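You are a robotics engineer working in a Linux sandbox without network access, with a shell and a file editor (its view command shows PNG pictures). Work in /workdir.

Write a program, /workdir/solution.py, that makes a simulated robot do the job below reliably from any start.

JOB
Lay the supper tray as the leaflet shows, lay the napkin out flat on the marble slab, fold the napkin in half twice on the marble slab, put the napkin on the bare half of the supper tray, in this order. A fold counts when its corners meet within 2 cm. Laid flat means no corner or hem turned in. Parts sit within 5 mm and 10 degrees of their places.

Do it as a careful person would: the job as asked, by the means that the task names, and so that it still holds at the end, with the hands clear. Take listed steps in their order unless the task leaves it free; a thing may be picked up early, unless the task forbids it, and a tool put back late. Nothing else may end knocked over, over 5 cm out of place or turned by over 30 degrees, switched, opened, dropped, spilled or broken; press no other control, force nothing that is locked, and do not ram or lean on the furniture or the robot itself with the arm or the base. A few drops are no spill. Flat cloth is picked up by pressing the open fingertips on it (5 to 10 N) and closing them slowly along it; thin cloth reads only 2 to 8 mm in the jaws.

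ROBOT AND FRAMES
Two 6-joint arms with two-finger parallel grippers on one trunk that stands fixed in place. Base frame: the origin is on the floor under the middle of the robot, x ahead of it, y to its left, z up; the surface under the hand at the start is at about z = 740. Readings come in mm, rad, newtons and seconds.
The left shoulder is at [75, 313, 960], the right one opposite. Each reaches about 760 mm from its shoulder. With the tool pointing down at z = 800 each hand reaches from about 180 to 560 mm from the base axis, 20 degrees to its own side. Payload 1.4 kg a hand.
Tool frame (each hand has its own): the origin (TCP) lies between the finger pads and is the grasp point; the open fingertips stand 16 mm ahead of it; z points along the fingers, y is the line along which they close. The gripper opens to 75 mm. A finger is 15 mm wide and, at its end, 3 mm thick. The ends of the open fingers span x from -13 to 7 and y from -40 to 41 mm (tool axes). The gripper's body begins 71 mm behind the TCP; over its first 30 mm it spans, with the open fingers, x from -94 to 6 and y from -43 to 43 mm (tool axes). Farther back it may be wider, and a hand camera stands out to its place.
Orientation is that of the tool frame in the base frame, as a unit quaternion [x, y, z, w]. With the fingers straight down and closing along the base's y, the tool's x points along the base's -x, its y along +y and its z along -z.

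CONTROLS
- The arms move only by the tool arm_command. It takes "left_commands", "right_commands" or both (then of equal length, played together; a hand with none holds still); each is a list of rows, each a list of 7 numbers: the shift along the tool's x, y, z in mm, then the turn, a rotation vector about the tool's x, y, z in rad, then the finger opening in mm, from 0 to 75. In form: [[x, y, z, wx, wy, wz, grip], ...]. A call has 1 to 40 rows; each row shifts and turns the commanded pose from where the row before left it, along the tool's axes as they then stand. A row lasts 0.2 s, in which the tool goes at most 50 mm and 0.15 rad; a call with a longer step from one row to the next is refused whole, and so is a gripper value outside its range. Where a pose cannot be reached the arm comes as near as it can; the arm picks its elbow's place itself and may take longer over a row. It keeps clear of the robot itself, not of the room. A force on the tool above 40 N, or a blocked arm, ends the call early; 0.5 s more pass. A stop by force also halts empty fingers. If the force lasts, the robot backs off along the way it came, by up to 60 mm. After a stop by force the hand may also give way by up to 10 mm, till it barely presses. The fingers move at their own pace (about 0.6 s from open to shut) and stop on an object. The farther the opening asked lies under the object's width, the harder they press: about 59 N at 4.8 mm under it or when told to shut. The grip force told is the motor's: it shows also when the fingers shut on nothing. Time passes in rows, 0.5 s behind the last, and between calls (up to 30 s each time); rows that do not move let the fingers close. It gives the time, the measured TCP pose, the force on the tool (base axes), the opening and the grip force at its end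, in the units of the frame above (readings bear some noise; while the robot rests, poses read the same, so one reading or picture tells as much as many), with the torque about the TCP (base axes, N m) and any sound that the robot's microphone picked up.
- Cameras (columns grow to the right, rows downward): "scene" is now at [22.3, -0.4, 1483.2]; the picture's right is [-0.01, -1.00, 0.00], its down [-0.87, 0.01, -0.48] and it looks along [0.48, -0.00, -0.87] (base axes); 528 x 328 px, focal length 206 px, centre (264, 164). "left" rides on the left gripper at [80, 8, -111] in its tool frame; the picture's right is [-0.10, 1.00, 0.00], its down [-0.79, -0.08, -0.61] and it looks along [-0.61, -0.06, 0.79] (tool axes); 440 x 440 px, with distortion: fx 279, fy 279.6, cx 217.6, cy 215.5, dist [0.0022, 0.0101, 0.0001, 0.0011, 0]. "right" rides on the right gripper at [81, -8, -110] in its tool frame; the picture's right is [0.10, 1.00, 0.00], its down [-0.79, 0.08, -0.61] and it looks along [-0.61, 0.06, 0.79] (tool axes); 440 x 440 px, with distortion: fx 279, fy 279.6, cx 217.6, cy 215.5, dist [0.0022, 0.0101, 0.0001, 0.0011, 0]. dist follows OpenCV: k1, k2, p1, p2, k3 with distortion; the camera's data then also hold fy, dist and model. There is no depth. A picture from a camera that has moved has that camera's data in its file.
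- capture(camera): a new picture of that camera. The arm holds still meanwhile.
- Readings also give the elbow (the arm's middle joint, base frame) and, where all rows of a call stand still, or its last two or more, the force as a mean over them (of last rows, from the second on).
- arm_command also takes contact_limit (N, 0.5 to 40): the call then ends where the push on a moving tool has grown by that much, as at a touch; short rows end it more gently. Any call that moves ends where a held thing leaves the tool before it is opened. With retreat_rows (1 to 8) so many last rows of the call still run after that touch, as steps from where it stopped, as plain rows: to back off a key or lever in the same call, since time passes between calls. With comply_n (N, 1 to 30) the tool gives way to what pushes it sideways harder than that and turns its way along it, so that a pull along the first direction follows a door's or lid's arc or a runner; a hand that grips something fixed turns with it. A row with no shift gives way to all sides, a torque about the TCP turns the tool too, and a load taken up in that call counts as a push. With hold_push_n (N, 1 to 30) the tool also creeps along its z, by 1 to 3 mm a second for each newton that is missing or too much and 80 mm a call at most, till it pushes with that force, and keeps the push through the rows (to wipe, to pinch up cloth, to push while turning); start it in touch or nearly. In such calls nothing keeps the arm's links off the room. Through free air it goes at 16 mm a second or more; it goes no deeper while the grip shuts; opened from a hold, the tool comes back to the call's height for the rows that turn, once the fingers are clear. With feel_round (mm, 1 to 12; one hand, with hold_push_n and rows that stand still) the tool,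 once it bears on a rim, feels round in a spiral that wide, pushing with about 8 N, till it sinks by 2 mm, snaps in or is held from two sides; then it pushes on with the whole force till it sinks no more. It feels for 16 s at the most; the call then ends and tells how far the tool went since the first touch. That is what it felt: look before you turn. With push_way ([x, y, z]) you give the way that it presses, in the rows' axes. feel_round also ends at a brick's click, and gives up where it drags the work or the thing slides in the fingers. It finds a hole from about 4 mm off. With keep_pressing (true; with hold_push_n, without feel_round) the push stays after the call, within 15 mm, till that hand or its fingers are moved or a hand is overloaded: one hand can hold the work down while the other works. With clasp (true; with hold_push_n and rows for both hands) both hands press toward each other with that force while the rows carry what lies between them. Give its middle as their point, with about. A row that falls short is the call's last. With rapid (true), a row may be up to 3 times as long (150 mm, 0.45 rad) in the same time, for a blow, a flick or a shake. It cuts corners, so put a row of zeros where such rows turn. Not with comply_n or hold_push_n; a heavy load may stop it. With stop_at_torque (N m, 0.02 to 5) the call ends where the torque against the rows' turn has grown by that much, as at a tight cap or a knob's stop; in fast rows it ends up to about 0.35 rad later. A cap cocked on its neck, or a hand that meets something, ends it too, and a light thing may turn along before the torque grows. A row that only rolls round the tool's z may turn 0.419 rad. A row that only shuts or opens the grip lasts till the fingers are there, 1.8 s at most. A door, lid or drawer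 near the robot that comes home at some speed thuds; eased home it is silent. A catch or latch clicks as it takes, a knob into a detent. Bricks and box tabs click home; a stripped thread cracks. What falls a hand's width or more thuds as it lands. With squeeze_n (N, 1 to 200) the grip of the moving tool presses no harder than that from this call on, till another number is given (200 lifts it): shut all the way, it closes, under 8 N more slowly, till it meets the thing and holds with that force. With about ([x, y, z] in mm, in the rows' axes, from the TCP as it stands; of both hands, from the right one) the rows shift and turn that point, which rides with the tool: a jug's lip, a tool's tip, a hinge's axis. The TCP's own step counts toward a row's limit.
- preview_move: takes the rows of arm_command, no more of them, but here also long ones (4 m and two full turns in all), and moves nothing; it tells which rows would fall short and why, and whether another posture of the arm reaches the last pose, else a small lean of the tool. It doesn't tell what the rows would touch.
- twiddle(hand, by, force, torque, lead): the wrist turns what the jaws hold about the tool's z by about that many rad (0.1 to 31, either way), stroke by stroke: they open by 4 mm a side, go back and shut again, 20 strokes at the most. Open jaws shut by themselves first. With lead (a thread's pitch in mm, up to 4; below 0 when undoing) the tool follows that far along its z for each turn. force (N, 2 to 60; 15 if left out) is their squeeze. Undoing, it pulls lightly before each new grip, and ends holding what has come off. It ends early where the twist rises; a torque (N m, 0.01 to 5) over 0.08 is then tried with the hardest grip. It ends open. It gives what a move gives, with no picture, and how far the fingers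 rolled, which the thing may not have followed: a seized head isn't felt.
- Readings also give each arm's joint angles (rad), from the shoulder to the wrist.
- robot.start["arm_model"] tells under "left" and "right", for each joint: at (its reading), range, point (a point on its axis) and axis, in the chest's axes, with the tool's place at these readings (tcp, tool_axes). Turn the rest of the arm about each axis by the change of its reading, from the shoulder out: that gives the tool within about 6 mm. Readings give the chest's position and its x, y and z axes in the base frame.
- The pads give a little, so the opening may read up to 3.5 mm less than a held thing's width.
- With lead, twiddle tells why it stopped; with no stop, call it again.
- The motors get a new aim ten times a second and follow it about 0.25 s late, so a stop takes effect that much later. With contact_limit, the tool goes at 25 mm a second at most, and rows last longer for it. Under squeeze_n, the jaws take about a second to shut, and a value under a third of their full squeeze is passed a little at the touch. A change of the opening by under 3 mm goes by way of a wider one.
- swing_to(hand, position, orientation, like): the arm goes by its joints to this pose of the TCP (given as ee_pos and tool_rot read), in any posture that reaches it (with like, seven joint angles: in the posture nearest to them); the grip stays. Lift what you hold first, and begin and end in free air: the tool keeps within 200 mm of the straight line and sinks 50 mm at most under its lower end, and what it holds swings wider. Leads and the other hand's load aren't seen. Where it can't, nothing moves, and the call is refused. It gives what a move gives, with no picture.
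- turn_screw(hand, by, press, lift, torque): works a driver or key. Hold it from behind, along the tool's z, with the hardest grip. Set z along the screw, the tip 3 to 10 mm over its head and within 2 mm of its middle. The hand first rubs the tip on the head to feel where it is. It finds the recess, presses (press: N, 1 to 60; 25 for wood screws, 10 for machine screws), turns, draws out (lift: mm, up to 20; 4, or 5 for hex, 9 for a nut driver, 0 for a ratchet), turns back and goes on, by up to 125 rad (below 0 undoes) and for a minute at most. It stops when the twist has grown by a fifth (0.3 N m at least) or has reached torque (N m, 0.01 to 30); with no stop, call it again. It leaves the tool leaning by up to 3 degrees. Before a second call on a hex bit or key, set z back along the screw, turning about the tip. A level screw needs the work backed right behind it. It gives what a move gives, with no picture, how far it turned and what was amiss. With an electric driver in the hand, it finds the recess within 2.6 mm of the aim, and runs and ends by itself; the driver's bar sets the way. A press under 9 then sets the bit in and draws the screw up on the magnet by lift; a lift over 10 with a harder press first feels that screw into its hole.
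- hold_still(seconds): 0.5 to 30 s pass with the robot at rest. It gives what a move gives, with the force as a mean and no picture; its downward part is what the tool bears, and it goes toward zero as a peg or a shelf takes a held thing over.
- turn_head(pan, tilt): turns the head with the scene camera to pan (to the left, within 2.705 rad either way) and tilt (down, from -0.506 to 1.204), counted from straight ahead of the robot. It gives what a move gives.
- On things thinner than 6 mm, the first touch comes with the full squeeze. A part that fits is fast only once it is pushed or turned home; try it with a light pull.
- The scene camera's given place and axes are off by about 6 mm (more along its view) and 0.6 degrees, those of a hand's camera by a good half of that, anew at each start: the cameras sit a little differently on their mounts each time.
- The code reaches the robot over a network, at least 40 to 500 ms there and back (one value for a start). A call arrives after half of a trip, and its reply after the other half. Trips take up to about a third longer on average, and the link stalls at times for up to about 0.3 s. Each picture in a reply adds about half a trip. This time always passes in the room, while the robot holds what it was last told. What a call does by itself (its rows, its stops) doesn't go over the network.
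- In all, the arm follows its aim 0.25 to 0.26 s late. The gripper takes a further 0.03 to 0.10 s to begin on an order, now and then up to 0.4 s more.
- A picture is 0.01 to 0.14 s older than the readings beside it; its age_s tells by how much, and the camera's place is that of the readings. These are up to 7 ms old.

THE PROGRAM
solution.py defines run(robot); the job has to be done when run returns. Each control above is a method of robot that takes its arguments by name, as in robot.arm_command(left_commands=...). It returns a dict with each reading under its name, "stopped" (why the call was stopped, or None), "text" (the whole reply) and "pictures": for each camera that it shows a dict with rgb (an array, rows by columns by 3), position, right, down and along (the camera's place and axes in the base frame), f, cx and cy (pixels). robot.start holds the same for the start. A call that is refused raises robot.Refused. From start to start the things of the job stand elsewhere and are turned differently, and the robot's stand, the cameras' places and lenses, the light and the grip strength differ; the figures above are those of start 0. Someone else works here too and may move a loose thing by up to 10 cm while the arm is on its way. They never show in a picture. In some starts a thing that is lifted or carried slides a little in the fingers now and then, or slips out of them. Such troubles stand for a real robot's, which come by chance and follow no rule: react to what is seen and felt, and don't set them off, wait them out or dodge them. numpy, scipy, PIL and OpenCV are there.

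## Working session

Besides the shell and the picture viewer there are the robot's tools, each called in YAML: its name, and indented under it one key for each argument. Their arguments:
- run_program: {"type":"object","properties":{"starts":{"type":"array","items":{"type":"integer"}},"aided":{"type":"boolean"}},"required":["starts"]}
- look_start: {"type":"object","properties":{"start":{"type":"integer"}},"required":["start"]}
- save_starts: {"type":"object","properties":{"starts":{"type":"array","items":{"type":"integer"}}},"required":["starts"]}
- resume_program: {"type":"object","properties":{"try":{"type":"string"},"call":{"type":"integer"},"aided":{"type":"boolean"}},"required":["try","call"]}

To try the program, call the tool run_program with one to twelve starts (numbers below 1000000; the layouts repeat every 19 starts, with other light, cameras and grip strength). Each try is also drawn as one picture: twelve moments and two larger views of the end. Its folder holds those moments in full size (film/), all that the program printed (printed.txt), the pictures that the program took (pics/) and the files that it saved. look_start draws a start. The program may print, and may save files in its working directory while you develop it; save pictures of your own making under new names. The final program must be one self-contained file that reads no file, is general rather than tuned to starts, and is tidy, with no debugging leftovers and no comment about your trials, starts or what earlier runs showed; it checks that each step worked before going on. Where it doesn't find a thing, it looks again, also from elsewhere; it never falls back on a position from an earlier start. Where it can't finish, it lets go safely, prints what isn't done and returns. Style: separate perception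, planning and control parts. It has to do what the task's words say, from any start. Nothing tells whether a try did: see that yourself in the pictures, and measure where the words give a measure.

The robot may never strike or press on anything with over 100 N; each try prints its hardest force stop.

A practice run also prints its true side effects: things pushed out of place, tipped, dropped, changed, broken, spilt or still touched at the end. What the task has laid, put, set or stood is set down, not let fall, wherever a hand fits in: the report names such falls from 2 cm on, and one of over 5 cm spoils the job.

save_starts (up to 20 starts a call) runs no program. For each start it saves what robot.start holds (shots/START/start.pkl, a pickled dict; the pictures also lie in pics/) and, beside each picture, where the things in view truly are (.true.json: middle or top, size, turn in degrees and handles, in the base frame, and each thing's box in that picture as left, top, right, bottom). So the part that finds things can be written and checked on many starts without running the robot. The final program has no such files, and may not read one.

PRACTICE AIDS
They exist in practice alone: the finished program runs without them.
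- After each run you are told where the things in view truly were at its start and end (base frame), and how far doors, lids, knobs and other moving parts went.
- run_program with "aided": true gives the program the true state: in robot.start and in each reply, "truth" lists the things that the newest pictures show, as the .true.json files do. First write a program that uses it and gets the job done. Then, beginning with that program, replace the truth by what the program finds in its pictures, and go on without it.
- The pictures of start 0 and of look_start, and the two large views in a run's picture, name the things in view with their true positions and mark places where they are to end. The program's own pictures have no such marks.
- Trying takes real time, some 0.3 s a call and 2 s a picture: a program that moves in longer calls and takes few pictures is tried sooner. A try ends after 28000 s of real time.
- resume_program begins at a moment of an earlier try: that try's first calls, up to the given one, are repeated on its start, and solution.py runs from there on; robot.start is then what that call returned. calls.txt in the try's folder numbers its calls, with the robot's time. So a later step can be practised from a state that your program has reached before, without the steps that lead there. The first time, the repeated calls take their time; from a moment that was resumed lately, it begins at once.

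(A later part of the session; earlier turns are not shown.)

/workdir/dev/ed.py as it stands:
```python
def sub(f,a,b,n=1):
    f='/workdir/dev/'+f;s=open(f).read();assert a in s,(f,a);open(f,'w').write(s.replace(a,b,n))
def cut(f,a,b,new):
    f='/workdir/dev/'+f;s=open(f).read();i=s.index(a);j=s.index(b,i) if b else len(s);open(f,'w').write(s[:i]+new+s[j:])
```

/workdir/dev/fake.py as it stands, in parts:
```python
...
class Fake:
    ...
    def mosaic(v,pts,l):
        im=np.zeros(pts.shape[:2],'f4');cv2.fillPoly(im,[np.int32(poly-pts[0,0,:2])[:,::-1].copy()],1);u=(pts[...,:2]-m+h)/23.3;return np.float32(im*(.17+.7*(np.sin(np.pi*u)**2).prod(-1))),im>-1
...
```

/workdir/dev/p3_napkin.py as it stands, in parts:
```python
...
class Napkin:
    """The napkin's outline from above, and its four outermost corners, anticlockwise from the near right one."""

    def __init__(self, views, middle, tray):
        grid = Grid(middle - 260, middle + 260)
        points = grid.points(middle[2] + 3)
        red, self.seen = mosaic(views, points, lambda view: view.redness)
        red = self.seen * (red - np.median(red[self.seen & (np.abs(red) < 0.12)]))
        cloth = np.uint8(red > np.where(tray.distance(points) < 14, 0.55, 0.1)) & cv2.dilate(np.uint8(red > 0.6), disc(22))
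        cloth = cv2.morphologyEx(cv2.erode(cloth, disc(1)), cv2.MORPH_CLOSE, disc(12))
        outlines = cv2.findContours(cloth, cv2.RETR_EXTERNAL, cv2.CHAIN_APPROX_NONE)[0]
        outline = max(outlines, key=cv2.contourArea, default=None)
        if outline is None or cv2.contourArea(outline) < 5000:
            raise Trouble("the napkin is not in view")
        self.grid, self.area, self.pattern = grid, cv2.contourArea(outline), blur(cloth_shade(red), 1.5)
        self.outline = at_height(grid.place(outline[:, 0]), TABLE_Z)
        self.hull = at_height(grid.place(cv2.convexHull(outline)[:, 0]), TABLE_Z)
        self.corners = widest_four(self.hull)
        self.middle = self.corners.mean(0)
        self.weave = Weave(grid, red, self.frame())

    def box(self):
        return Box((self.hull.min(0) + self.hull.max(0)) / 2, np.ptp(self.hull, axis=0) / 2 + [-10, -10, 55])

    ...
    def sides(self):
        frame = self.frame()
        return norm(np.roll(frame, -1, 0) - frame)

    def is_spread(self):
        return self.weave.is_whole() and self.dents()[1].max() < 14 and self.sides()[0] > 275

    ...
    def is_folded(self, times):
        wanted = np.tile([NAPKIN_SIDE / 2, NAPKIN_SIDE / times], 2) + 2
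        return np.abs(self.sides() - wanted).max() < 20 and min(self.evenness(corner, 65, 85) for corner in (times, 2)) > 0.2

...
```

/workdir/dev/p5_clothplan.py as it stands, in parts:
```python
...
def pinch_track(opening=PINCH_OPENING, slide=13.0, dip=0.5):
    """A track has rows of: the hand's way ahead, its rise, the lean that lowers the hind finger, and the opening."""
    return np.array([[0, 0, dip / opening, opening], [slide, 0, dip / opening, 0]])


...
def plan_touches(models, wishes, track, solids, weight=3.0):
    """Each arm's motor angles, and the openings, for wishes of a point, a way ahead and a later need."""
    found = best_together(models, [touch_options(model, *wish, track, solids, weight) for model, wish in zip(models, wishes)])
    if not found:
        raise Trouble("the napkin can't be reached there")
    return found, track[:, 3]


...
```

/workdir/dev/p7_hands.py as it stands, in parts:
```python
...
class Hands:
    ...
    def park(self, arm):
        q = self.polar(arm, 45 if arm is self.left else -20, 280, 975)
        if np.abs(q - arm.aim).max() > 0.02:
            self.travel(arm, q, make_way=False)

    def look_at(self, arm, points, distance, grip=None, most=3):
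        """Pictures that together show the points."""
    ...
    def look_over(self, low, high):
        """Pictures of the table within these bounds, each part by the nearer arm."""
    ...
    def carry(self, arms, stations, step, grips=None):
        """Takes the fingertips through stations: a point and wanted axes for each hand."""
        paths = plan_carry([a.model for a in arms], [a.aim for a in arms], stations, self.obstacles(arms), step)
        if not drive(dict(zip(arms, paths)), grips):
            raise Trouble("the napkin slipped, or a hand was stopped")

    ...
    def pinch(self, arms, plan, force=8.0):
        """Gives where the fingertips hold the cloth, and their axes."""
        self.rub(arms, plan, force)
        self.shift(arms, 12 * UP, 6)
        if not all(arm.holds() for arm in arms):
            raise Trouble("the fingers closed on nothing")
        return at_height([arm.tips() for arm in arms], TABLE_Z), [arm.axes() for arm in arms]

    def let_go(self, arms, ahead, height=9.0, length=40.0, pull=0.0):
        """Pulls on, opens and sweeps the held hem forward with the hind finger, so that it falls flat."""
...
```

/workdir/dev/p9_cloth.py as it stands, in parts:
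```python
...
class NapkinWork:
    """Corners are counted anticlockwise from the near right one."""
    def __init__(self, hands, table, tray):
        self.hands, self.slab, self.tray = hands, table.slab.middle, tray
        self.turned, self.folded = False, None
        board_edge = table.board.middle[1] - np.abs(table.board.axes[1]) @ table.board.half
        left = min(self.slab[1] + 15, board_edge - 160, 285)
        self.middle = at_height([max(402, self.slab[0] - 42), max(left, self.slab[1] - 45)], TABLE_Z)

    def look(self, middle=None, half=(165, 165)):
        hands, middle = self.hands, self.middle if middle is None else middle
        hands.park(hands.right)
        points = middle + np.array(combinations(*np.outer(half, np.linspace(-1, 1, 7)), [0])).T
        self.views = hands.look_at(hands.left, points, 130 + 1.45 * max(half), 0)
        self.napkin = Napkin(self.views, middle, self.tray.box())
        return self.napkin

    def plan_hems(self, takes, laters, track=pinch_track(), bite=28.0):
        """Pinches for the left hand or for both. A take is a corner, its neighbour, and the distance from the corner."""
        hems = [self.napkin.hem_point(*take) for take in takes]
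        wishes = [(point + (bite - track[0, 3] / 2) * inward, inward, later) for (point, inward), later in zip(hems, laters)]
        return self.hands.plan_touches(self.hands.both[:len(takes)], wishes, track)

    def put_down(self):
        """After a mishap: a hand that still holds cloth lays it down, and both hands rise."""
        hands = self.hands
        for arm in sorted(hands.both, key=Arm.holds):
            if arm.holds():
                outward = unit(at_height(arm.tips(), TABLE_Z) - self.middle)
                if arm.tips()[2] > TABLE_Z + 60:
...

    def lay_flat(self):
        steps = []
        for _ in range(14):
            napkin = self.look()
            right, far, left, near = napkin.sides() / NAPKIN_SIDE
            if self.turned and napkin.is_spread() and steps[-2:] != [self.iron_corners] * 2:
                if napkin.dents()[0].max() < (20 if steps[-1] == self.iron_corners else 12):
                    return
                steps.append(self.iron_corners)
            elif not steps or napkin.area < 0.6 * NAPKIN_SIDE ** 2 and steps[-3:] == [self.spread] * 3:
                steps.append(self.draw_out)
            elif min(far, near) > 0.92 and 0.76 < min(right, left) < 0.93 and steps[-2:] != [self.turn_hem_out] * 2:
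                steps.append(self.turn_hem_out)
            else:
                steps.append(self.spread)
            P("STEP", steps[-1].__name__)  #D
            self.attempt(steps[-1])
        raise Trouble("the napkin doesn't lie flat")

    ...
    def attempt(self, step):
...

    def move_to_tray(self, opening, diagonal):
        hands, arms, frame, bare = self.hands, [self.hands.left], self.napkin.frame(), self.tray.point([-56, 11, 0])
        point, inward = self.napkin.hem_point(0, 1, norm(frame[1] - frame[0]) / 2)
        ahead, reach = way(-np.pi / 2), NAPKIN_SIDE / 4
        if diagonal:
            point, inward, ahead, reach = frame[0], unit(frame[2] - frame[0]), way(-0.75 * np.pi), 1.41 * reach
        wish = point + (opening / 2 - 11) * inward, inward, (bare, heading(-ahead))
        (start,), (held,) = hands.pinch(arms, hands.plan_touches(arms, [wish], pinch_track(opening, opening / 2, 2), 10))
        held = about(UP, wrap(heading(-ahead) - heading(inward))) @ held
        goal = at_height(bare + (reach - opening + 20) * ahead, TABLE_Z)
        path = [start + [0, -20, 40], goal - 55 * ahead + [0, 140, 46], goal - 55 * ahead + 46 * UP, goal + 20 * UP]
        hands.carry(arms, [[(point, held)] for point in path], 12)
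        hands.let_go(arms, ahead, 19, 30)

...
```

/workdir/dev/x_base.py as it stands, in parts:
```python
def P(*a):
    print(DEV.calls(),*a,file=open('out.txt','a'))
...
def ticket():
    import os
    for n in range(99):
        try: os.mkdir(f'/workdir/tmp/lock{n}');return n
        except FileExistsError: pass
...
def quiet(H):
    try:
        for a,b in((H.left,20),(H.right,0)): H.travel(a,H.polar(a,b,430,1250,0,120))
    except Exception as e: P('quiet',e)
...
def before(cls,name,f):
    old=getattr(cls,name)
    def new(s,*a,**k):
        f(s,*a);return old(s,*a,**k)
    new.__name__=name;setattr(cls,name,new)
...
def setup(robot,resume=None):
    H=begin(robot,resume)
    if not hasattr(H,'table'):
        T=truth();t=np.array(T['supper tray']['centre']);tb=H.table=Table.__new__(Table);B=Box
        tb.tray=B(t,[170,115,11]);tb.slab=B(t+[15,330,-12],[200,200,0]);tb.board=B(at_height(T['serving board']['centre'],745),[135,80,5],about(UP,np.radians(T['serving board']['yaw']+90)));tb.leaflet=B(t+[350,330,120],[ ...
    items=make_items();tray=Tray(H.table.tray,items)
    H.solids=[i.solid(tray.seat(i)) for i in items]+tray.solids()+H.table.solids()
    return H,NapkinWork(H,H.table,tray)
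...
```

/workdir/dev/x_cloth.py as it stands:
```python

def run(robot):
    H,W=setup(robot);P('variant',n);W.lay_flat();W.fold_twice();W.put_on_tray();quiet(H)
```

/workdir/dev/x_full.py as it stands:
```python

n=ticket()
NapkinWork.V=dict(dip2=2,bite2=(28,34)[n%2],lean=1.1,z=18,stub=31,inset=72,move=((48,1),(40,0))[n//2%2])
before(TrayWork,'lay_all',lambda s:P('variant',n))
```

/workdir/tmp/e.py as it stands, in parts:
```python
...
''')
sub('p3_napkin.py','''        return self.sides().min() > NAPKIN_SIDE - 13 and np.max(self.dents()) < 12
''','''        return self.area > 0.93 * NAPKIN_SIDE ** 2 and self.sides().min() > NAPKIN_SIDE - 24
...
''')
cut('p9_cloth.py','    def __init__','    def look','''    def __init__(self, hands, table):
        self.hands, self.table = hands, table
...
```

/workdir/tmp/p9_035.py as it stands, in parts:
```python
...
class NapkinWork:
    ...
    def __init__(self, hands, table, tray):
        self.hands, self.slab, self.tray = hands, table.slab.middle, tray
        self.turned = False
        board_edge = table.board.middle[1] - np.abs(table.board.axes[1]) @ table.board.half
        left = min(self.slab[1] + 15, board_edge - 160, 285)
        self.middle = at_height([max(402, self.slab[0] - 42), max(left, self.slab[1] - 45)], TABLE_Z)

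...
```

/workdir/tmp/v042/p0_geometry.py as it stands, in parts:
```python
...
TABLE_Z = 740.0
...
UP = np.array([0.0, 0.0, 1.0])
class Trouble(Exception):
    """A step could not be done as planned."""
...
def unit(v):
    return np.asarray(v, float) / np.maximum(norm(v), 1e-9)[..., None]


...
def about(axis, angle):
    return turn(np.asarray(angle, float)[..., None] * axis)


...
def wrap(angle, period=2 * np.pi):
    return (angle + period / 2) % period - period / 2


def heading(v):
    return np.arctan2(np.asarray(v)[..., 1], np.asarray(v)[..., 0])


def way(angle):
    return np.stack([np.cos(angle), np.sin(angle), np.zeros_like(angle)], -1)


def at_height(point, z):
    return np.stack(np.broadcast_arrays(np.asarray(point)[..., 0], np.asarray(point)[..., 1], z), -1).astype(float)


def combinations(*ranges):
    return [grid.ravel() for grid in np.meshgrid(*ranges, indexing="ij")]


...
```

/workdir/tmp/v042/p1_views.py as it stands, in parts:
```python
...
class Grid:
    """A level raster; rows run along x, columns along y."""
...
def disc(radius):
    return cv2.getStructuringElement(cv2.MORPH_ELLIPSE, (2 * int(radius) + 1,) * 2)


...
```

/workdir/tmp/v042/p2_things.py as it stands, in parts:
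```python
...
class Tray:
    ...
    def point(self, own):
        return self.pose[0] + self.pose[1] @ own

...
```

```bash
cd /workdir/dev && python3 - <<'E'
from ed import *
f='p9_cloth.py'
sub(f,"self.turned, self.folded = False, None","self.turned = False")
cut(f,"    def look(self, middle","    def plan_hems",'''    def look(self, middle=None, half=(165, 165)):
        """Looks where the napkin should be; if it isn't all there, looks again where it is seen."""
        hands, middle = self.hands, self.middle if middle is None else middle
        for _ in range(2):
            hands.park(hands.right)
            points = middle + np.array(combinations(*np.outer(half, np.linspace(-1, 1, 7)), [0])).T
            views = hands.look_at(hands.left, points, 130 + 1.45 * max(half), 0)
            self.views = views  #D
            try:
                self.napkin = Napkin(views, middle, self.tray.box())
                if self.napkin.all_seen:
                    break
            except Trouble:
                middle = at_height(self.slab - [0, 110, 0], TABLE_Z)
                self.napkin = Napkin(hands.look_over(middle - [220, 380, 0], middle + [220, 380, 0]), middle, self.tray.box(), 420)
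            P('AGAIN', self.napkin.middle - middle)  #D
            middle = at_height(self.napkin.middle, middle[2])
        return self.napkin

''')
cut(f,"    def move_to_tray",None,'''    def move_to_tray(self):
        """Takes the folded napkin by its closed corner and draws it over the tray's rim."""
        hands, arms, frame, bare = self.hands, [self.hands.left], self.napkin.frame(), self.tray.point([-56, 11, 0])
        inward, ahead = unit(frame[2] - frame[0]), way(-0.75 * np.pi)
        wish = frame[0] + 13 * inward, inward, (bare, heading(-ahead), 0)
        (start,), (held,) = hands.pinch(arms, hands.plan_touches(arms, [wish], pinch_track(48, 24, 2), 10))
        held = about(UP, wrap(heading(-ahead) - heading(inward))) @ held
        goal = at_height(bare + 73 * ahead, TABLE_Z)
        path = [start + [0, -20, 40], goal - 55 * ahead + [0, 140, 46], goal - 55 * ahead + 46 * UP, goal + 20 * UP]
        hands.carry(arms, [[(point, held)] for point in path if point[1] < start[1] or point is path[-1]], 12)
        hands.let_go(arms, ahead, 19, 30)

    def fold_neatly(self, step, times):
        """Tries a fold for as long as the napkin lies ready for it; tells whether it came out well."""
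        for _ in range(3):
            if self.attempt(step):
                return self.napkin.is_folded(times)
            if not (self.look().is_spread() if times == 1 else self.look(self.napkin.middle).is_folded(1)):
                break
        return False

    def fold_twice(self):
        for _ in range(4):
            if not self.fold_neatly(self.fold_away, 1):
                self.attempt(self.turn_back)
            elif self.fold_neatly(self.fold_leftward, 2):
                return
            else:  #D
                return P('NOT FOLDED')  #D
            self.lay_flat([self.turn_back])
        raise Trouble("the napkin's corners don't meet")

    def put_on_tray(self):
        bare = self.tray.point([-64, 0, 8])
        for _ in range(4):
            moved = self.attempt(self.move_to_tray)
            napkin = self.look(bare if moved else self.napkin.middle, (95, 95))
            P('STAGE tray', napkin.middle - bare, napkin.sides())  #D
            if np.abs(napkin.middle - bare)[:2].max() < 30:
                return
        raise Trouble("the napkin isn't on the tray's bare half")
''')
sub(f,'''    def lay_flat(self):
        steps = []
''','''    def lay_flat(self, steps=()):
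        steps, self.turned = list(steps), False
''')
f='p3_napkin.py'
sub(f,'''views, middle, tray):
        grid = Grid(middle - 260, middle + 260)''','''views, middle, tray, reach=260):
        grid = Grid(middle - reach, middle + reach)''')
sub(f,'''red, self.seen = mosaic(views, points, lambda view: view.redness)
        red = self.seen * (red - np.median(red[self.seen & (np.abs(red) < 0.12)]))''','''red, seen = mosaic(views, points, lambda view: view.redness)
        red = seen * (red - np.median(red[seen & (np.abs(red) < 0.12)]))''')
sub(f,'''        self.outline = at_height(grid''','''        self.all_seen = cv2.erode(np.uint8(seen), disc(4))[outline[:, 0, 1], outline[:, 0, 0]].mean() > 0.94
        self.outline = at_height(grid''')
open('x_full.py','w').write('''
n=ticket()
NapkinWork.V=dict(bite1=(28,32)[n%2],bite2=(34,38)[n//2%2],inset=76,undip=(-3,-1.5)[n//2%2])
before(TrayWork,'lay_all',lambda s:P('variant',n))
''')
open('x_cloth.py','w').write('''
def run(robot):
    H,W=setup(robot);P('variant',n);W.lay_flat()
    if n>=8 and W.attempt(W.fold_away):
        W.attempt(W.turn_back);W.lay_flat([0])
    W.fold_twice();W.put_on_tray();quiet(H)
''')
E
grep -n "\.seen" *.py | head; cat f1.py rel.py g.sh; cd ..; sh b.sh x_full.py x_cloth.py; python3 dev/fake.py 0 9
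```

```text
# f1.py NNN fold : corners and tips relative to the target corner, along the fold
import sys,glob,re,numpy as np;sys.path.insert(0,'/workdir/dev')
from rel import lines
f=lambda v:'('+','.join(str(int(round(x))) for x in v)+')'
fold=int(sys.argv[2]);R=[]
for d in glob.glob(f'runs/{sys.argv[1]}_*'):
    L=list(lines(d));v=([int(l.split()[-1]) for k,c,l,m in L if k=='variant']+[0])[0];I=None;E=[]
    for k,c,l,m in L:
        if c is not None: C=c
        if k=='STAGE' and 'flat' in l: I=np.argsort(np.arctan2(*(C-C.mean(0))[:,1::-1].T)%(2*np.pi))
        if I is None: continue
        if k=='pinch': E.append([])
        if E and k in('pinch','watch','landed','opened','risen','smoothed'): E[-1].append((k,C[I],m,l))
    E=[e for e in E if len(e[0][2][0])==9-3*fold and any(x[0]=='opened' for x in e)]
    for e in E:
      c=[x for x in e if x[0]=='landed'][0][1]
      y=c[0]-c[3] if fold==1 else e[0][1][0]-e[0][1][3];y=y*[1,1,0]/np.linalg.norm(y[:2]);M=np.array([[y[1],-y[0],0],y,[0,0,1]]).T
      for h,(t,b) in enumerate([(1,0),(2,3)] if fold==1 else [(3,0)]):
        o=f'v{v} {d[14:]}'+'LR'[h]+' '+re.findall(r'\((.*?)\)',e[0][3])[h].replace(' ','')
        for k,c,m,l in e:
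            if k=='pinch': o+=' p'+f((c[t]-m[0][3*h:3*h+3])@M)
            if k=='watch': o+=' w'+f(m[0][2*h:2*h+2])
            if k=='landed': o+=' tip'+f((m[0][3*h:3*h+3]-c[b])@M);b0=c[b]
            if k in('landed','opened','risen','smoothed'): o+=' '+k[0]+f((c[t]-c[b])@M)+(f((c[2]-c[b])@M) if fold==2 and k!='opened' else '')
            if k=='risen': o+='b'+f(((c[b]-b0)@M)[:2])
        R.append((h,v,o))
for r in sorted(R): print(r[2])
import sys,re,glob,numpy as np
np.set_printoptions(linewidth=200)
def lines(d):
    for l in open(d+'/out.txt'):
        m=[np.array(x.split(),float) for x in re.findall(r'\[([-\d\. ]+)\]',l)]
        c=[x for x in m if len(x)==12]
        yield l.split()[1] if len(l.split())>1 else '',(c[-1].reshape(4,3) if c else None),l,m
if __name__=='__main__':
  for d in sorted(glob.glob(f'runs/{sys.argv[1]}_*')):
    L=list(lines(d));print(d,[l for k,c,l,m in L if k=='variant'][0].strip())
    L=[x for x in L if x[1] is not None]
    for k,c,l,m in L[-int(sys.argv[2]):]:
        if k in('smoothed','motion'): continue
        print('  ',k.ljust(7),c[0].astype(int),*[(c[i]-c[0]).astype(int) for i in(1,2,3)],re.findall(r'\(.*?\)',l) if k=='pinch' else '',m[0].astype(int) if k in('pinch','landed','swept') else '')
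# g.sh RUNGLOB pattern [n]
for d in /workdir/runs/$1; do echo "== ${d##*/}"; grep -E "$2" $d/out.txt | tr -s ' ' | sed 's/\[ /[/g;s/ \]/]/g' | head -${3:-99} | cut -c1-130; done
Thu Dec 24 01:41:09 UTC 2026
real time 20 cpu 20 MB 295
0 ['13 [(-38, 0', '28 [(88, -9), (120, 15', '60 [(0, 10), (-44, -4', '90 [(90, 0), (90, 15', '127 [(0, 0', '158 [(-44, 0'] 

real time 20 cpu 40 MB 307
9 ['13 [(-38, 0', '28 [(88, 0), (98, 40', '60 [(0, 20), (45, 15', '88 [(90, 0), (90, 40', '125 [(0, 0', '156 [(-44, 0'] 
```

run_program:
  starts: [154,155,159,160,173,174,178,179,192,193,197,198]
  aided: true

```text
start 154: the program ran to its end; ended at 1045 s after 423 calls; force stops 0; side effects: none; picture: runs/043_start154/film.png
truly, at the start (base frame, mm): pudding cup middle [499.0, 589.0, 767.0], turned 72.0 degrees; cream bottle middle [296.0, 707.0, 790.0], turned -2.0 degrees; cinnamon shaker middle [398.0, 713.0, 769.0], turned -132.0 degrees; pudding spoon middle [219.0, 666.0, 765.0], turned -108.0 degrees; napkin middle [332.0, 313.0, 758.0], its own corners [[353.0, 391.0, 741.0], [363.0, 266.0, 741.0], [296.0, 211.0, 741.0], [219.0, 359.0, 741.0]], 32% lying open; marble slab top [365.0, 330.0, 740.0], turned -90.0 degrees; bare half of the supper tray top [286.0, 0.0, 748.0], turned -90.0 degrees; supper tray middle [350.0, 0.0, 752.0], turned -90.0 degrees; serving board middle [309.0, 633.0, 750.0], turned -108.0 degrees
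truly, at the end (base frame, mm): pudding cup middle [499.0, 589.0, 767.0], turned 72.0 degrees; cream bottle middle [296.0, 707.0, 790.0], turned -2.0 degrees; pudding spoon middle [219.0, 666.0, 765.0], turned -108.0 degrees; napkin middle [363.0, 285.0, 745.0], its own corners [[508.0, 402.0, 744.0], [424.0, 180.0, 741.0], [299.0, 238.0, 742.0], [264.0, 407.0, 759.0]], 64% lying open; marble slab top [365.0, 330.0, 740.0], turned -90.0 degrees; bare half of the supper tray top [286.0, 0.0, 748.0], turned -90.0 degrees; supper tray middle [350.0, 0.0, 752.0], turned -90.0 degrees; serving board middle [309.0, 633.0, 750.0], turned -108.0 degrees; supper tray leaflet middle [723.0, 220.0, 873.0], turned -80.0 degrees
truly, parts that move: left lid clip turns from 0 (shut) to 70 (open) degrees: 70 at the start, 70 to 70 on the way, 70 at the end
CRASH Trouble("the napkin doesn't lie flat")
real time 1937 cpu 57 MB 470

start 155: the program ran to its end; ended at 598 s after 221 calls; force stops 0; side effects: none; picture: runs/043_start155/film.png
truly, at the start (base frame, mm): pudding cup middle [571.0, 608.0, 767.0], turned 56.0 degrees; cream bottle middle [408.0, 746.0, 759.0], turned -171.0 degrees; cinnamon shaker middle [336.0, 726.0, 755.0], turned 12.0 degrees; pudding spoon middle [304.0, 595.0, 765.0], turned -79.0 degrees; napkin middle [382.0, 313.0, 758.0], its own corners [[403.0, 391.0, 741.0], [413.0, 266.0, 741.0], [346.0, 211.0, 741.0], [269.0, 359.0, 741.0]], 32% lying open; bare half of the supper tray top [336.0, 0.0, 748.0], turned -90.0 degrees; supper tray middle [400.0, 0.0, 752.0], turned -90.0 degrees; serving board middle [398.0, 609.0, 750.0], turned -79.0 degrees
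truly, at the end (base frame, mm): pudding cup middle [571.0, 608.0, 767.0], turned 56.0 degrees; cream bottle middle [408.0, 746.0, 759.0], turned -171.0 degrees; cinnamon shaker middle [336.0, 726.0, 755.0], turned 12.0 degrees; pudding spoon middle [304.0, 595.0, 765.0], turned -79.0 degrees; napkin middle [335.0, 15.0, 752.0], its own corners [[391.0, 90.0, 749.0], [395.0, 95.0, 763.0], [380.0, 107.0, 768.0], [391.0, 87.0, 753.0]], 27% lying open; marble slab top [415.0, 330.0, 740.0], turned -90.0 degrees; bare half of the supper tray top [336.0, 0.0, 748.0], turned -90.0 degrees
truly, parts that move: left lid clip turns from 0 (shut) to 70 (open) degrees: 70 at the start, 70 to 70 on the way, 70 at the end; right lid clip turns from 0 (shut) to 70 (open) degrees: 70 at the start, 70 to 70 on the way, 70 at the end; little cooker dial turns from 0 (shut) to 180 (open) degrees: 0 at the start, 0 to 0 on the way, 0 at the end
real time 1186 cpu 36 MB 451

start 159: the program ran to its end; ended at 545 s after 216 calls; force stops 0; side effects: none; picture: runs/043_start159/film.png
truly, at the start (base frame, mm): pudding cup middle [439.0, 497.0, 777.0], turned -133.0 degrees; cream bottle middle [298.0, 679.0, 780.0], turned -99.0 degrees; cinnamon shaker middle [463.0, 595.0, 779.0], turned 175.0 degrees; pudding spoon middle [234.0, 567.0, 765.0], turned -93.0 degrees; napkin middle [332.0, 263.0, 758.0], its own corners [[353.0, 341.0, 741.0], [363.0, 216.0, 741.0], [297.0, 161.0, 741.0], [220.0, 309.0, 741.0]], 32% lying open; marble slab top [365.0, 280.0, 740.0], turned -90.0 degrees; bare half of the supper tray top [286.0, -50.0, 748.0], turned -90.0 degrees; supper tray middle [350.0, -50.0, 752.0], turned -90.0 degrees; serving board middle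 [329.0, 559.0, 750.0], turned -93.0 degrees
truly, at the end (base frame, mm): pudding cup middle [516.0, 496.0, 768.0], turned -92.0 degrees; cream bottle middle [298.0, 679.0, 780.0], turned -99.0 degrees; cinnamon shaker middle [498.0, 604.0, 755.0], turned 90.0 degrees; pudding spoon middle [234.0, 567.0, 765.0], turned -92.0 degrees; napkin middle [296.0, -52.0, 752.0], its own corners [[364.0, 14.0, 749.0], [369.0, 13.0, 749.0], [369.0, 17.0, 757.0], [370.0, 8.0, 761.0]], 25% lying open; marble slab top [365.0, 280.0, 740.0], turned -90.0 degrees; bare half of the supper tray top [286.0, -50.0, 748.0], turned -90.0 degrees
truly, parts that move: left lid clip turns from 0 (shut) to 70 (open) degrees: 70 at the start, 70 to 70 on the way, 70 at the end; right lid clip turns from 0 (shut) to 70 (open) degrees: 70 at the start, 70 to 70 on the way, 70 at the end; little cooker dial turns from 0 (shut) to 180 (open) degrees: 0 at the start, 0 to 0 on the way, 0 at the end
real time 1040 cpu 32 MB 468

start 160: the program ran to its end; ended at 914 s after 374 calls; force stops 0; side effects: none; picture: runs/043_start160/film.png
truly, at the start (base frame, mm): pudding cup middle [359.0, 544.0, 767.0], turned 29.0 degrees; cream bottle middle [171.0, 486.0, 780.0], turned -167.0 degrees; cinnamon shaker middle [448.0, 400.0, 779.0], turned -92.0 degrees; pudding spoon middle [258.0, 385.0, 765.0], turned -85.0 degrees; napkin middle [332.0, 113.0, 758.0], its own corners [[353.0, 191.0, 741.0], [363.0, 66.0, 741.0], [297.0, 11.0, 741.0], [220.0, 159.0, 741.0]], 32% lying open; marble slab top [365.0, 130.0, 740.0], turned -90.0 degrees; bare half of the supper tray top [286.0, -200.0, 748.0], turned -90.0 degrees; supper tray middle [350.0, -200.0,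 752.0], turned -90.0 degrees; serving board middle [352.0, 391.0, 750.0], turned -85.0 degrees
truly, at the end (base frame, mm): pudding cup middle [359.0, 544.0, 767.0], turned 29.0 degrees; cream bottle middle [171.0, 486.0, 780.0], turned -167.0 degrees; cinnamon shaker middle [565.0, 426.0, 755.0], turned -77.0 degrees; pudding spoon middle [453.0, 386.0, 755.0], turned -88.0 degrees; napkin middle [286.0, -214.0, 752.0], its own corners [[364.0, -151.0, 750.0], [364.0, -155.0, 749.0], [357.0, -151.0, 759.0], [366.0, -163.0, 759.0]], 26% lying open; marble slab top [365.0, 130.0, 740.0], turned -90.0 degrees; bare half of the supper tray top [286.0, -200.0, 748.0], turned -90.0 degrees
truly, parts that move: left lid clip turns from 0 (shut) to 70 (open) degrees: 70 at the start, 70 to 70 on the way, 70 at the end
real time 1735 cpu 53 MB 478

start 173: the program ran to its end; ended at 595 s after 253 calls; force stops 0; side effects: none; picture: runs/043_start173/film.png
truly, at the start (base frame, mm): pudding cup middle [499.0, 589.0, 767.0], turned 72.0 degrees; cream bottle middle [296.0, 707.0, 790.0], turned -2.0 degrees; cinnamon shaker middle [398.0, 713.0, 769.0], turned -132.0 degrees; pudding spoon middle [219.0, 666.0, 765.0], turned -108.0 degrees; napkin middle [332.0, 313.0, 758.0], its own corners [[353.0, 391.0, 741.0], [363.0, 266.0, 741.0], [296.0, 211.0, 741.0], [219.0, 359.0, 741.0]], 32% lying open; bare half of the supper tray top [286.0, 0.0, 748.0], turned -90.0 degrees; supper tray middle [350.0, 0.0, 752.0], turned -90.0 degrees; serving board middle [309.0, 633.0, 750.0], turned -108.0 degrees
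truly, at the end (base frame, mm): pudding cup middle [499.0, 589.0, 767.0], turned 72.0 degrees; cream bottle middle [296.0, 707.0, 790.0], turned -2.0 degrees; cinnamon shaker middle [398.0, 713.0, 769.0], turned -132.0 degrees; pudding spoon middle [219.0, 666.0, 765.0], turned -108.0 degrees; napkin middle [288.0, 7.0, 752.0], its own corners [[353.0, 84.0, 753.0], [338.0, 101.0, 749.0], [354.0, 64.0, 757.0], [339.0, 71.0, 756.0]], 27% lying open; marble slab top [365.0, 330.0, 740.0], turned -90.0 degrees; bare half of the supper tray top [286.0, 0.0, 748.0], turned -90.0 degrees
truly, parts that move: left lid clip turns from 0 (shut) to 70 (open) degrees: 70 at the start, 70 to 70 on the way, 70 at the end; little cooker dial turns from 0 (shut) to 180 (open) degrees: 0 at the start, 0 to 0 on the way, 0 at the end
real time 1203 cpu 37 MB 474

start 174: the program ran to its end; ended at 488 s after 219 calls; force stops 0; side effects: none; picture: runs/043_start174/film.png
truly, at the start (base frame, mm): pudding cup middle [571.0, 608.0, 767.0], turned 56.0 degrees; cream bottle middle [408.0, 746.0, 759.0], turned -171.0 degrees; cinnamon shaker middle [336.0, 726.0, 755.0], turned 12.0 degrees; pudding spoon middle [304.0, 595.0, 765.0], turned -79.0 degrees; napkin middle [382.0, 313.0, 758.0], its own corners [[403.0, 391.0, 741.0], [413.0, 266.0, 741.0], [346.0, 211.0, 741.0], [269.0, 359.0, 741.0]], 32% lying open; bare half of the supper tray top [336.0, 0.0, 748.0], turned -90.0 degrees; supper tray middle [400.0, 0.0, 752.0], turned -90.0 degrees; serving board middle [398.0, 609.0, 750.0], turned -79.0 degrees
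truly, at the end (base frame, mm): pudding cup middle [571.0, 608.0, 767.0], turned 56.0 degrees; cream bottle middle [408.0, 746.0, 759.0], turned -171.0 degrees; cinnamon shaker middle [336.0, 726.0, 755.0], turned 12.0 degrees; pudding spoon middle [304.0, 595.0, 765.0], turned -79.0 degrees; napkin middle [326.0, 11.0, 753.0], its own corners [[386.0, 86.0, 749.0], [379.0, 102.0, 749.0], [393.0, 83.0, 756.0], [362.0, 85.0, 755.0]], 27% lying open; marble slab top [415.0, 330.0, 740.0], turned -90.0 degrees; bare half of the supper tray top [336.0, 0.0, 748.0], turned -90.0 degrees
truly, parts that move: left lid clip turns from 0 (shut) to 70 (open) degrees: 70 at the start, 70 to 70 on the way, 70 at the end; right lid clip turns from 0 (shut) to 70 (open) degrees: 70 at the start, 70 to 70 on the way, 70 at the end; little cooker dial turns from 0 (shut) to 180 (open) degrees: 0 at the start, 0 to 0 on the way, 0 at the end
real time 948 cpu 35 MB 489

start 178: the program ran to its end; ended at 586 s after 244 calls; force stops 0; side effects: none; picture: runs/043_start178/film.png
truly, at the start (base frame, mm): pudding cup middle [439.0, 497.0, 777.0], turned -133.0 degrees; cream bottle middle [298.0, 679.0, 780.0], turned -99.0 degrees; cinnamon shaker middle [463.0, 595.0, 779.0], turned 175.0 degrees; pudding spoon middle [234.0, 567.0, 765.0], turned -93.0 degrees; napkin middle [332.0, 263.0, 758.0], its own corners [[353.0, 341.0, 741.0], [363.0, 216.0, 741.0], [297.0, 161.0, 741.0], [220.0, 309.0, 741.0]], 32% lying open; marble slab top [365.0, 280.0, 740.0], turned -90.0 degrees; bare half of the supper tray top [286.0, -50.0, 748.0], turned -90.0 degrees; supper tray middle [350.0, -50.0, 752.0], turned -90.0 degrees; serving board middle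 [329.0, 559.0, 750.0], turned -93.0 degrees
truly, at the end (base frame, mm): pudding cup middle [515.0, 513.0, 768.0], turned -93.0 degrees; cream bottle middle [298.0, 679.0, 780.0], turned -99.0 degrees; cinnamon shaker middle [464.0, 596.0, 779.0], turned 175.0 degrees; pudding spoon middle [234.0, 567.0, 765.0], turned -92.0 degrees; napkin middle [279.0, -26.0, 752.0], its own corners [[327.0, 56.0, 749.0], [318.0, 64.0, 766.0], [333.0, 59.0, 762.0], [318.0, 49.0, 760.0]], 26% lying open; marble slab top [365.0, 280.0, 740.0], turned -90.0 degrees; bare half of the supper tray top [286.0, -50.0, 748.0], turned -90.0 degrees
truly, parts that move: left lid clip turns from 0 (shut) to 70 (open) degrees: 70 at the start, 70 to 70 on the way, 70 at the end; little cooker dial turns from 0 (shut) to 180 (open) degrees: 0 at the start, 0 to 0 on the way, 0 at the end; right lid clip turns from 0 (shut) to 70 (open) degrees: 70 at the start, 70 to 70 on the way, 70 at the end
real time 1093 cpu 36 MB 476

start 179: the program ran to its end; ended at 1130 s after 452 calls; force stops 0; side effects: none; picture: runs/043_start179/film.png
truly, at the start (base frame, mm): pudding cup middle [359.0, 544.0, 767.0], turned 29.0 degrees; cinnamon shaker middle [448.0, 400.0, 779.0], turned -92.0 degrees; pudding spoon middle [258.0, 385.0, 765.0], turned -85.0 degrees; napkin middle [332.0, 113.0, 758.0], its own corners [[353.0, 191.0, 741.0], [363.0, 66.0, 741.0], [297.0, 11.0, 741.0], [220.0, 159.0, 741.0]], 32% lying open; bare half of the supper tray top [286.0, -200.0, 748.0], turned -90.0 degrees; serving board middle [352.0, 391.0, 750.0], turned -85.0 degrees; supper tray middle [350.0, -200.0, 752.0], turned -90.0 degrees
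truly, at the end (base frame, mm): pudding cup middle [359.0, 544.0, 767.0], turned 29.0 degrees; cream bottle middle [171.0, 486.0, 780.0], turned -167.0 degrees; cinnamon shaker middle [565.0, 425.0, 755.0], turned -77.0 degrees; pudding spoon middle [454.0, 385.0, 755.0], turned -93.0 degrees; napkin middle [332.0, 164.0, 743.0], its own corners [[495.0, 50.0, 753.0], [454.0, 319.0, 748.0], [170.0, 277.0, 741.0], [213.0, 3.0, 748.0]], 94% lying open; marble slab top [365.0, 130.0, 740.0], turned -90.0 degrees; bare half of the supper tray top [286.0, -200.0, 748.0], turned -90.0 degrees; supper tray leaflet middle [722.0, 110.0, 873.0], turned -109.0 degrees; supper tray middle [350.0, -200.0, 752.0], turned -90.0 degrees; serving board middle [352.0, 391.0, 750.0], turned -85.0 degrees
truly, parts that move: left lid clip turns from 0 (shut) to 70 (open) degrees: 70 at the start, 70 to 70 on the way, 70 at the end
CRASH Trouble("the napkin doesn't lie flat")
real time 2071 cpu 59 MB 470

start 192: the program ran to its end; ended at 996 s after 398 calls; force stops 1, the hardest at 40 N; side effects: none; picture: runs/043_start192/film.png
truly, at the start (base frame, mm): pudding cup middle [500.0, 589.0, 767.0], turned 71.0 degrees; cream bottle middle [296.0, 707.0, 790.0], turned -2.0 degrees; cinnamon shaker middle [398.0, 712.0, 769.0], turned -132.0 degrees; pudding spoon middle [220.0, 666.0, 765.0], turned -108.0 degrees; napkin middle [332.0, 313.0, 758.0], its own corners [[353.0, 391.0, 741.0], [363.0, 266.0, 741.0], [297.0, 211.0, 741.0], [220.0, 359.0, 741.0]], 32% lying open; marble slab top [365.0, 330.0, 740.0], turned -90.0 degrees; bare half of the supper tray top [286.0, 0.0, 748.0], turned -90.0 degrees; supper tray middle [350.0, 0.0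, 752.0], turned -90.0 degrees; serving board middle [309.0, 633.0, 750.0], turned -108.0 degrees
truly, at the end (base frame, mm): pudding cup middle [500.0, 589.0, 767.0], turned 71.0 degrees; cream bottle middle [296.0, 707.0, 790.0], turned -2.0 degrees; cinnamon shaker middle [398.0, 712.0, 769.0], turned -132.0 degrees; pudding spoon middle [220.0, 666.0, 765.0], turned -108.0 degrees; napkin middle [285.0, 12.0, 754.0], its own corners [[306.0, 118.0, 768.0], [410.0, -36.0, 772.0], [292.0, 110.0, 775.0], [308.0, 114.0, 774.0]], 31% lying open; marble slab top [365.0, 330.0, 740.0], turned -90.0 degrees; bare half of the supper tray top [286.0, 0.0, 748.0], turned -90.0 degrees
truly, parts that move: left lid clip turns from 0 (shut) to 70 (open) degrees: 70 at the start, 70 to 70 on the way, 70 at the end
real time 1767 cpu 46 MB 476

start 193: the program ran to its end; ended at 646 s after 299 calls; force stops 0; side effects: none; picture: runs/043_start193/film.png
truly, at the start (base frame, mm): pudding cup middle [571.0, 608.0, 767.0], turned 56.0 degrees; cream bottle middle [408.0, 746.0, 759.0], turned -171.0 degrees; cinnamon shaker middle [337.0, 726.0, 755.0], turned 12.0 degrees; pudding spoon middle [305.0, 595.0, 765.0], turned -79.0 degrees; napkin middle [382.0, 313.0, 758.0], its own corners [[403.0, 391.0, 741.0], [413.0, 266.0, 741.0], [347.0, 211.0, 741.0], [270.0, 359.0, 741.0]], 32% lying open; marble slab top [415.0, 330.0, 740.0], turned -90.0 degrees; bare half of the supper tray top [336.0, 0.0, 748.0], turned -90.0 degrees; supper tray middle [400.0, 0.0, 752.0], turned -90.0 degrees; serving board middle [399.0, 609.0, 750.0], turned -79.0 degrees
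truly, at the end (base frame, mm): pudding cup middle [571.0, 608.0, 767.0], turned 56.0 degrees; cream bottle middle [408.0, 746.0, 759.0], turned -171.0 degrees; napkin middle [336.0, 298.0, 743.0], its own corners [[475.0, 438.0, 741.0], [434.0, 311.0, 750.0], [215.0, 186.0, 778.0], [409.0, 163.0, 751.0]], 64% lying open; marble slab top [415.0, 330.0, 740.0], turned -90.0 degrees; bare half of the supper tray top [336.0, 0.0, 748.0], turned -90.0 degrees; left lid clip middle [435.0, -510.0, 833.0], turned to 70.0 degrees (shut 0.0, open 70.0); coaster middle [325.0, -395.0, 743.0], turned -90.0 degrees; daisy pitcher middle [475.0, -398.0, 800.0], turned -90.0 degrees; little cooker dial middle [333.0, -620.0, 777.0], turned to 0.0 degrees (shut 0.0, open 180.0); little crock middle [435.0, -620.0, 811.0], turned -90.0 degrees; little slow cooker middle [407.0, -620.0, 788.0], turned -90.0 degrees; supper tray middle [400.0, 0.0, 752.0], turned -90.0 degrees; right lid clip middle [435.0, -730.0, 833.0], turned to 70.0 degrees (shut 0.0, open 70.0)
truly, parts that move: left lid clip turns from 0 (shut) to 70 (open) degrees: 70 at the start, 70 to 70 on the way, 70 at the end; right lid clip turns from 0 (shut) to 70 (open) degrees: 70 at the start, 70 to 70 on the way, 70 at the end; little cooker dial turns from 0 (shut) to 180 (open) degrees: 0 at the start, 0 to 0 on the way, 0 at the end
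CRASH Trouble("the napkin doesn't lie flat")
real time 1018 cpu 42 MB 499

start 197: the program ran to its end; ended at 471 s after 209 calls; force stops 0; side effects: none; picture: runs/043_start197/film.png
truly, at the start (base frame, mm): pudding cup middle [439.0, 498.0, 777.0], turned -133.0 degrees; cream bottle middle [298.0, 679.0, 780.0], turned -99.0 degrees; cinnamon shaker middle [463.0, 596.0, 779.0], turned 175.0 degrees; pudding spoon middle [234.0, 567.0, 765.0], turned -92.0 degrees; napkin middle [332.0, 263.0, 758.0], its own corners [[353.0, 341.0, 741.0], [363.0, 216.0, 741.0], [296.0, 161.0, 741.0], [219.0, 309.0, 741.0]], 32% lying open; marble slab top [365.0, 280.0, 740.0], turned -90.0 degrees; bare half of the supper tray top [286.0, -50.0, 748.0], turned -90.0 degrees; supper tray middle [350.0, -50.0, 752.0], turned -90.0 degrees; serving board middle [328.0, 559.0, 750.0], turned -92.0 degrees
truly, at the end (base frame, mm): pudding cup middle [513.0, 496.0, 768.0], turned -94.0 degrees; cream bottle middle [298.0, 679.0, 780.0], turned -99.0 degrees; cinnamon shaker middle [463.0, 596.0, 779.0], turned 175.0 degrees; pudding spoon middle [234.0, 567.0, 765.0], turned -92.0 degrees; napkin middle [298.0, -54.0, 752.0], its own corners [[365.0, 8.0, 749.0], [371.0, 6.0, 749.0], [383.0, 10.0, 754.0], [375.0, 7.0, 762.0]], 25% lying open; marble slab top [365.0, 280.0, 740.0], turned -90.0 degrees
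truly, parts that move: left lid clip turns from 0 (shut) to 70 (open) degrees: 70 at the start, 70 to 70 on the way, 70 at the end
real time 886 cpu 34 MB 478

start 198: the program ran to its end; ended at 600 s after 250 calls; force stops 0; side effects: none; picture: runs/043_start198/film.png
truly, at the start (base frame, mm): pudding cup middle [359.0, 544.0, 767.0], turned 29.0 degrees; cream bottle middle [171.0, 486.0, 780.0], turned -167.0 degrees; cinnamon shaker middle [448.0, 400.0, 779.0], turned -92.0 degrees; pudding spoon middle [258.0, 385.0, 765.0], turned -85.0 degrees; napkin middle [332.0, 113.0, 758.0], its own corners [[353.0, 191.0, 741.0], [363.0, 66.0, 741.0], [297.0, 11.0, 741.0], [220.0, 159.0, 741.0]], 32% lying open; marble slab top [365.0, 130.0, 740.0], turned -90.0 degrees; bare half of the supper tray top [286.0, -200.0, 748.0], turned -90.0 degrees; supper tray middle [350.0, -200.0, 752.0], turned -90.0 degrees; serving board middle [352.0, 391.0, 750.0], turned -85.0 degrees
truly, at the end (base frame, mm): pudding cup middle [359.0, 544.0, 767.0], turned 29.0 degrees; cinnamon shaker middle [448.0, 400.0, 779.0], turned -92.0 degrees; pudding spoon middle [258.0, 385.0, 765.0], turned -85.0 degrees; napkin middle [288.0, -209.0, 754.0], its own corners [[362.0, -150.0, 749.0], [360.0, -155.0, 750.0], [343.0, -118.0, 753.0], [359.0, -144.0, 749.0]], 27% lying open; marble slab top [365.0, 130.0, 740.0], turned -90.0 degrees; bare half of the supper tray top [286.0, -200.0, 748.0], turned -90.0 degrees
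truly, parts that move: left lid clip turns from 0 (shut) to 70 (open) degrees: 70 at the start, 70 to 70 on the way, 70 at the end
real time 1057 cpu 37 MB 475
```

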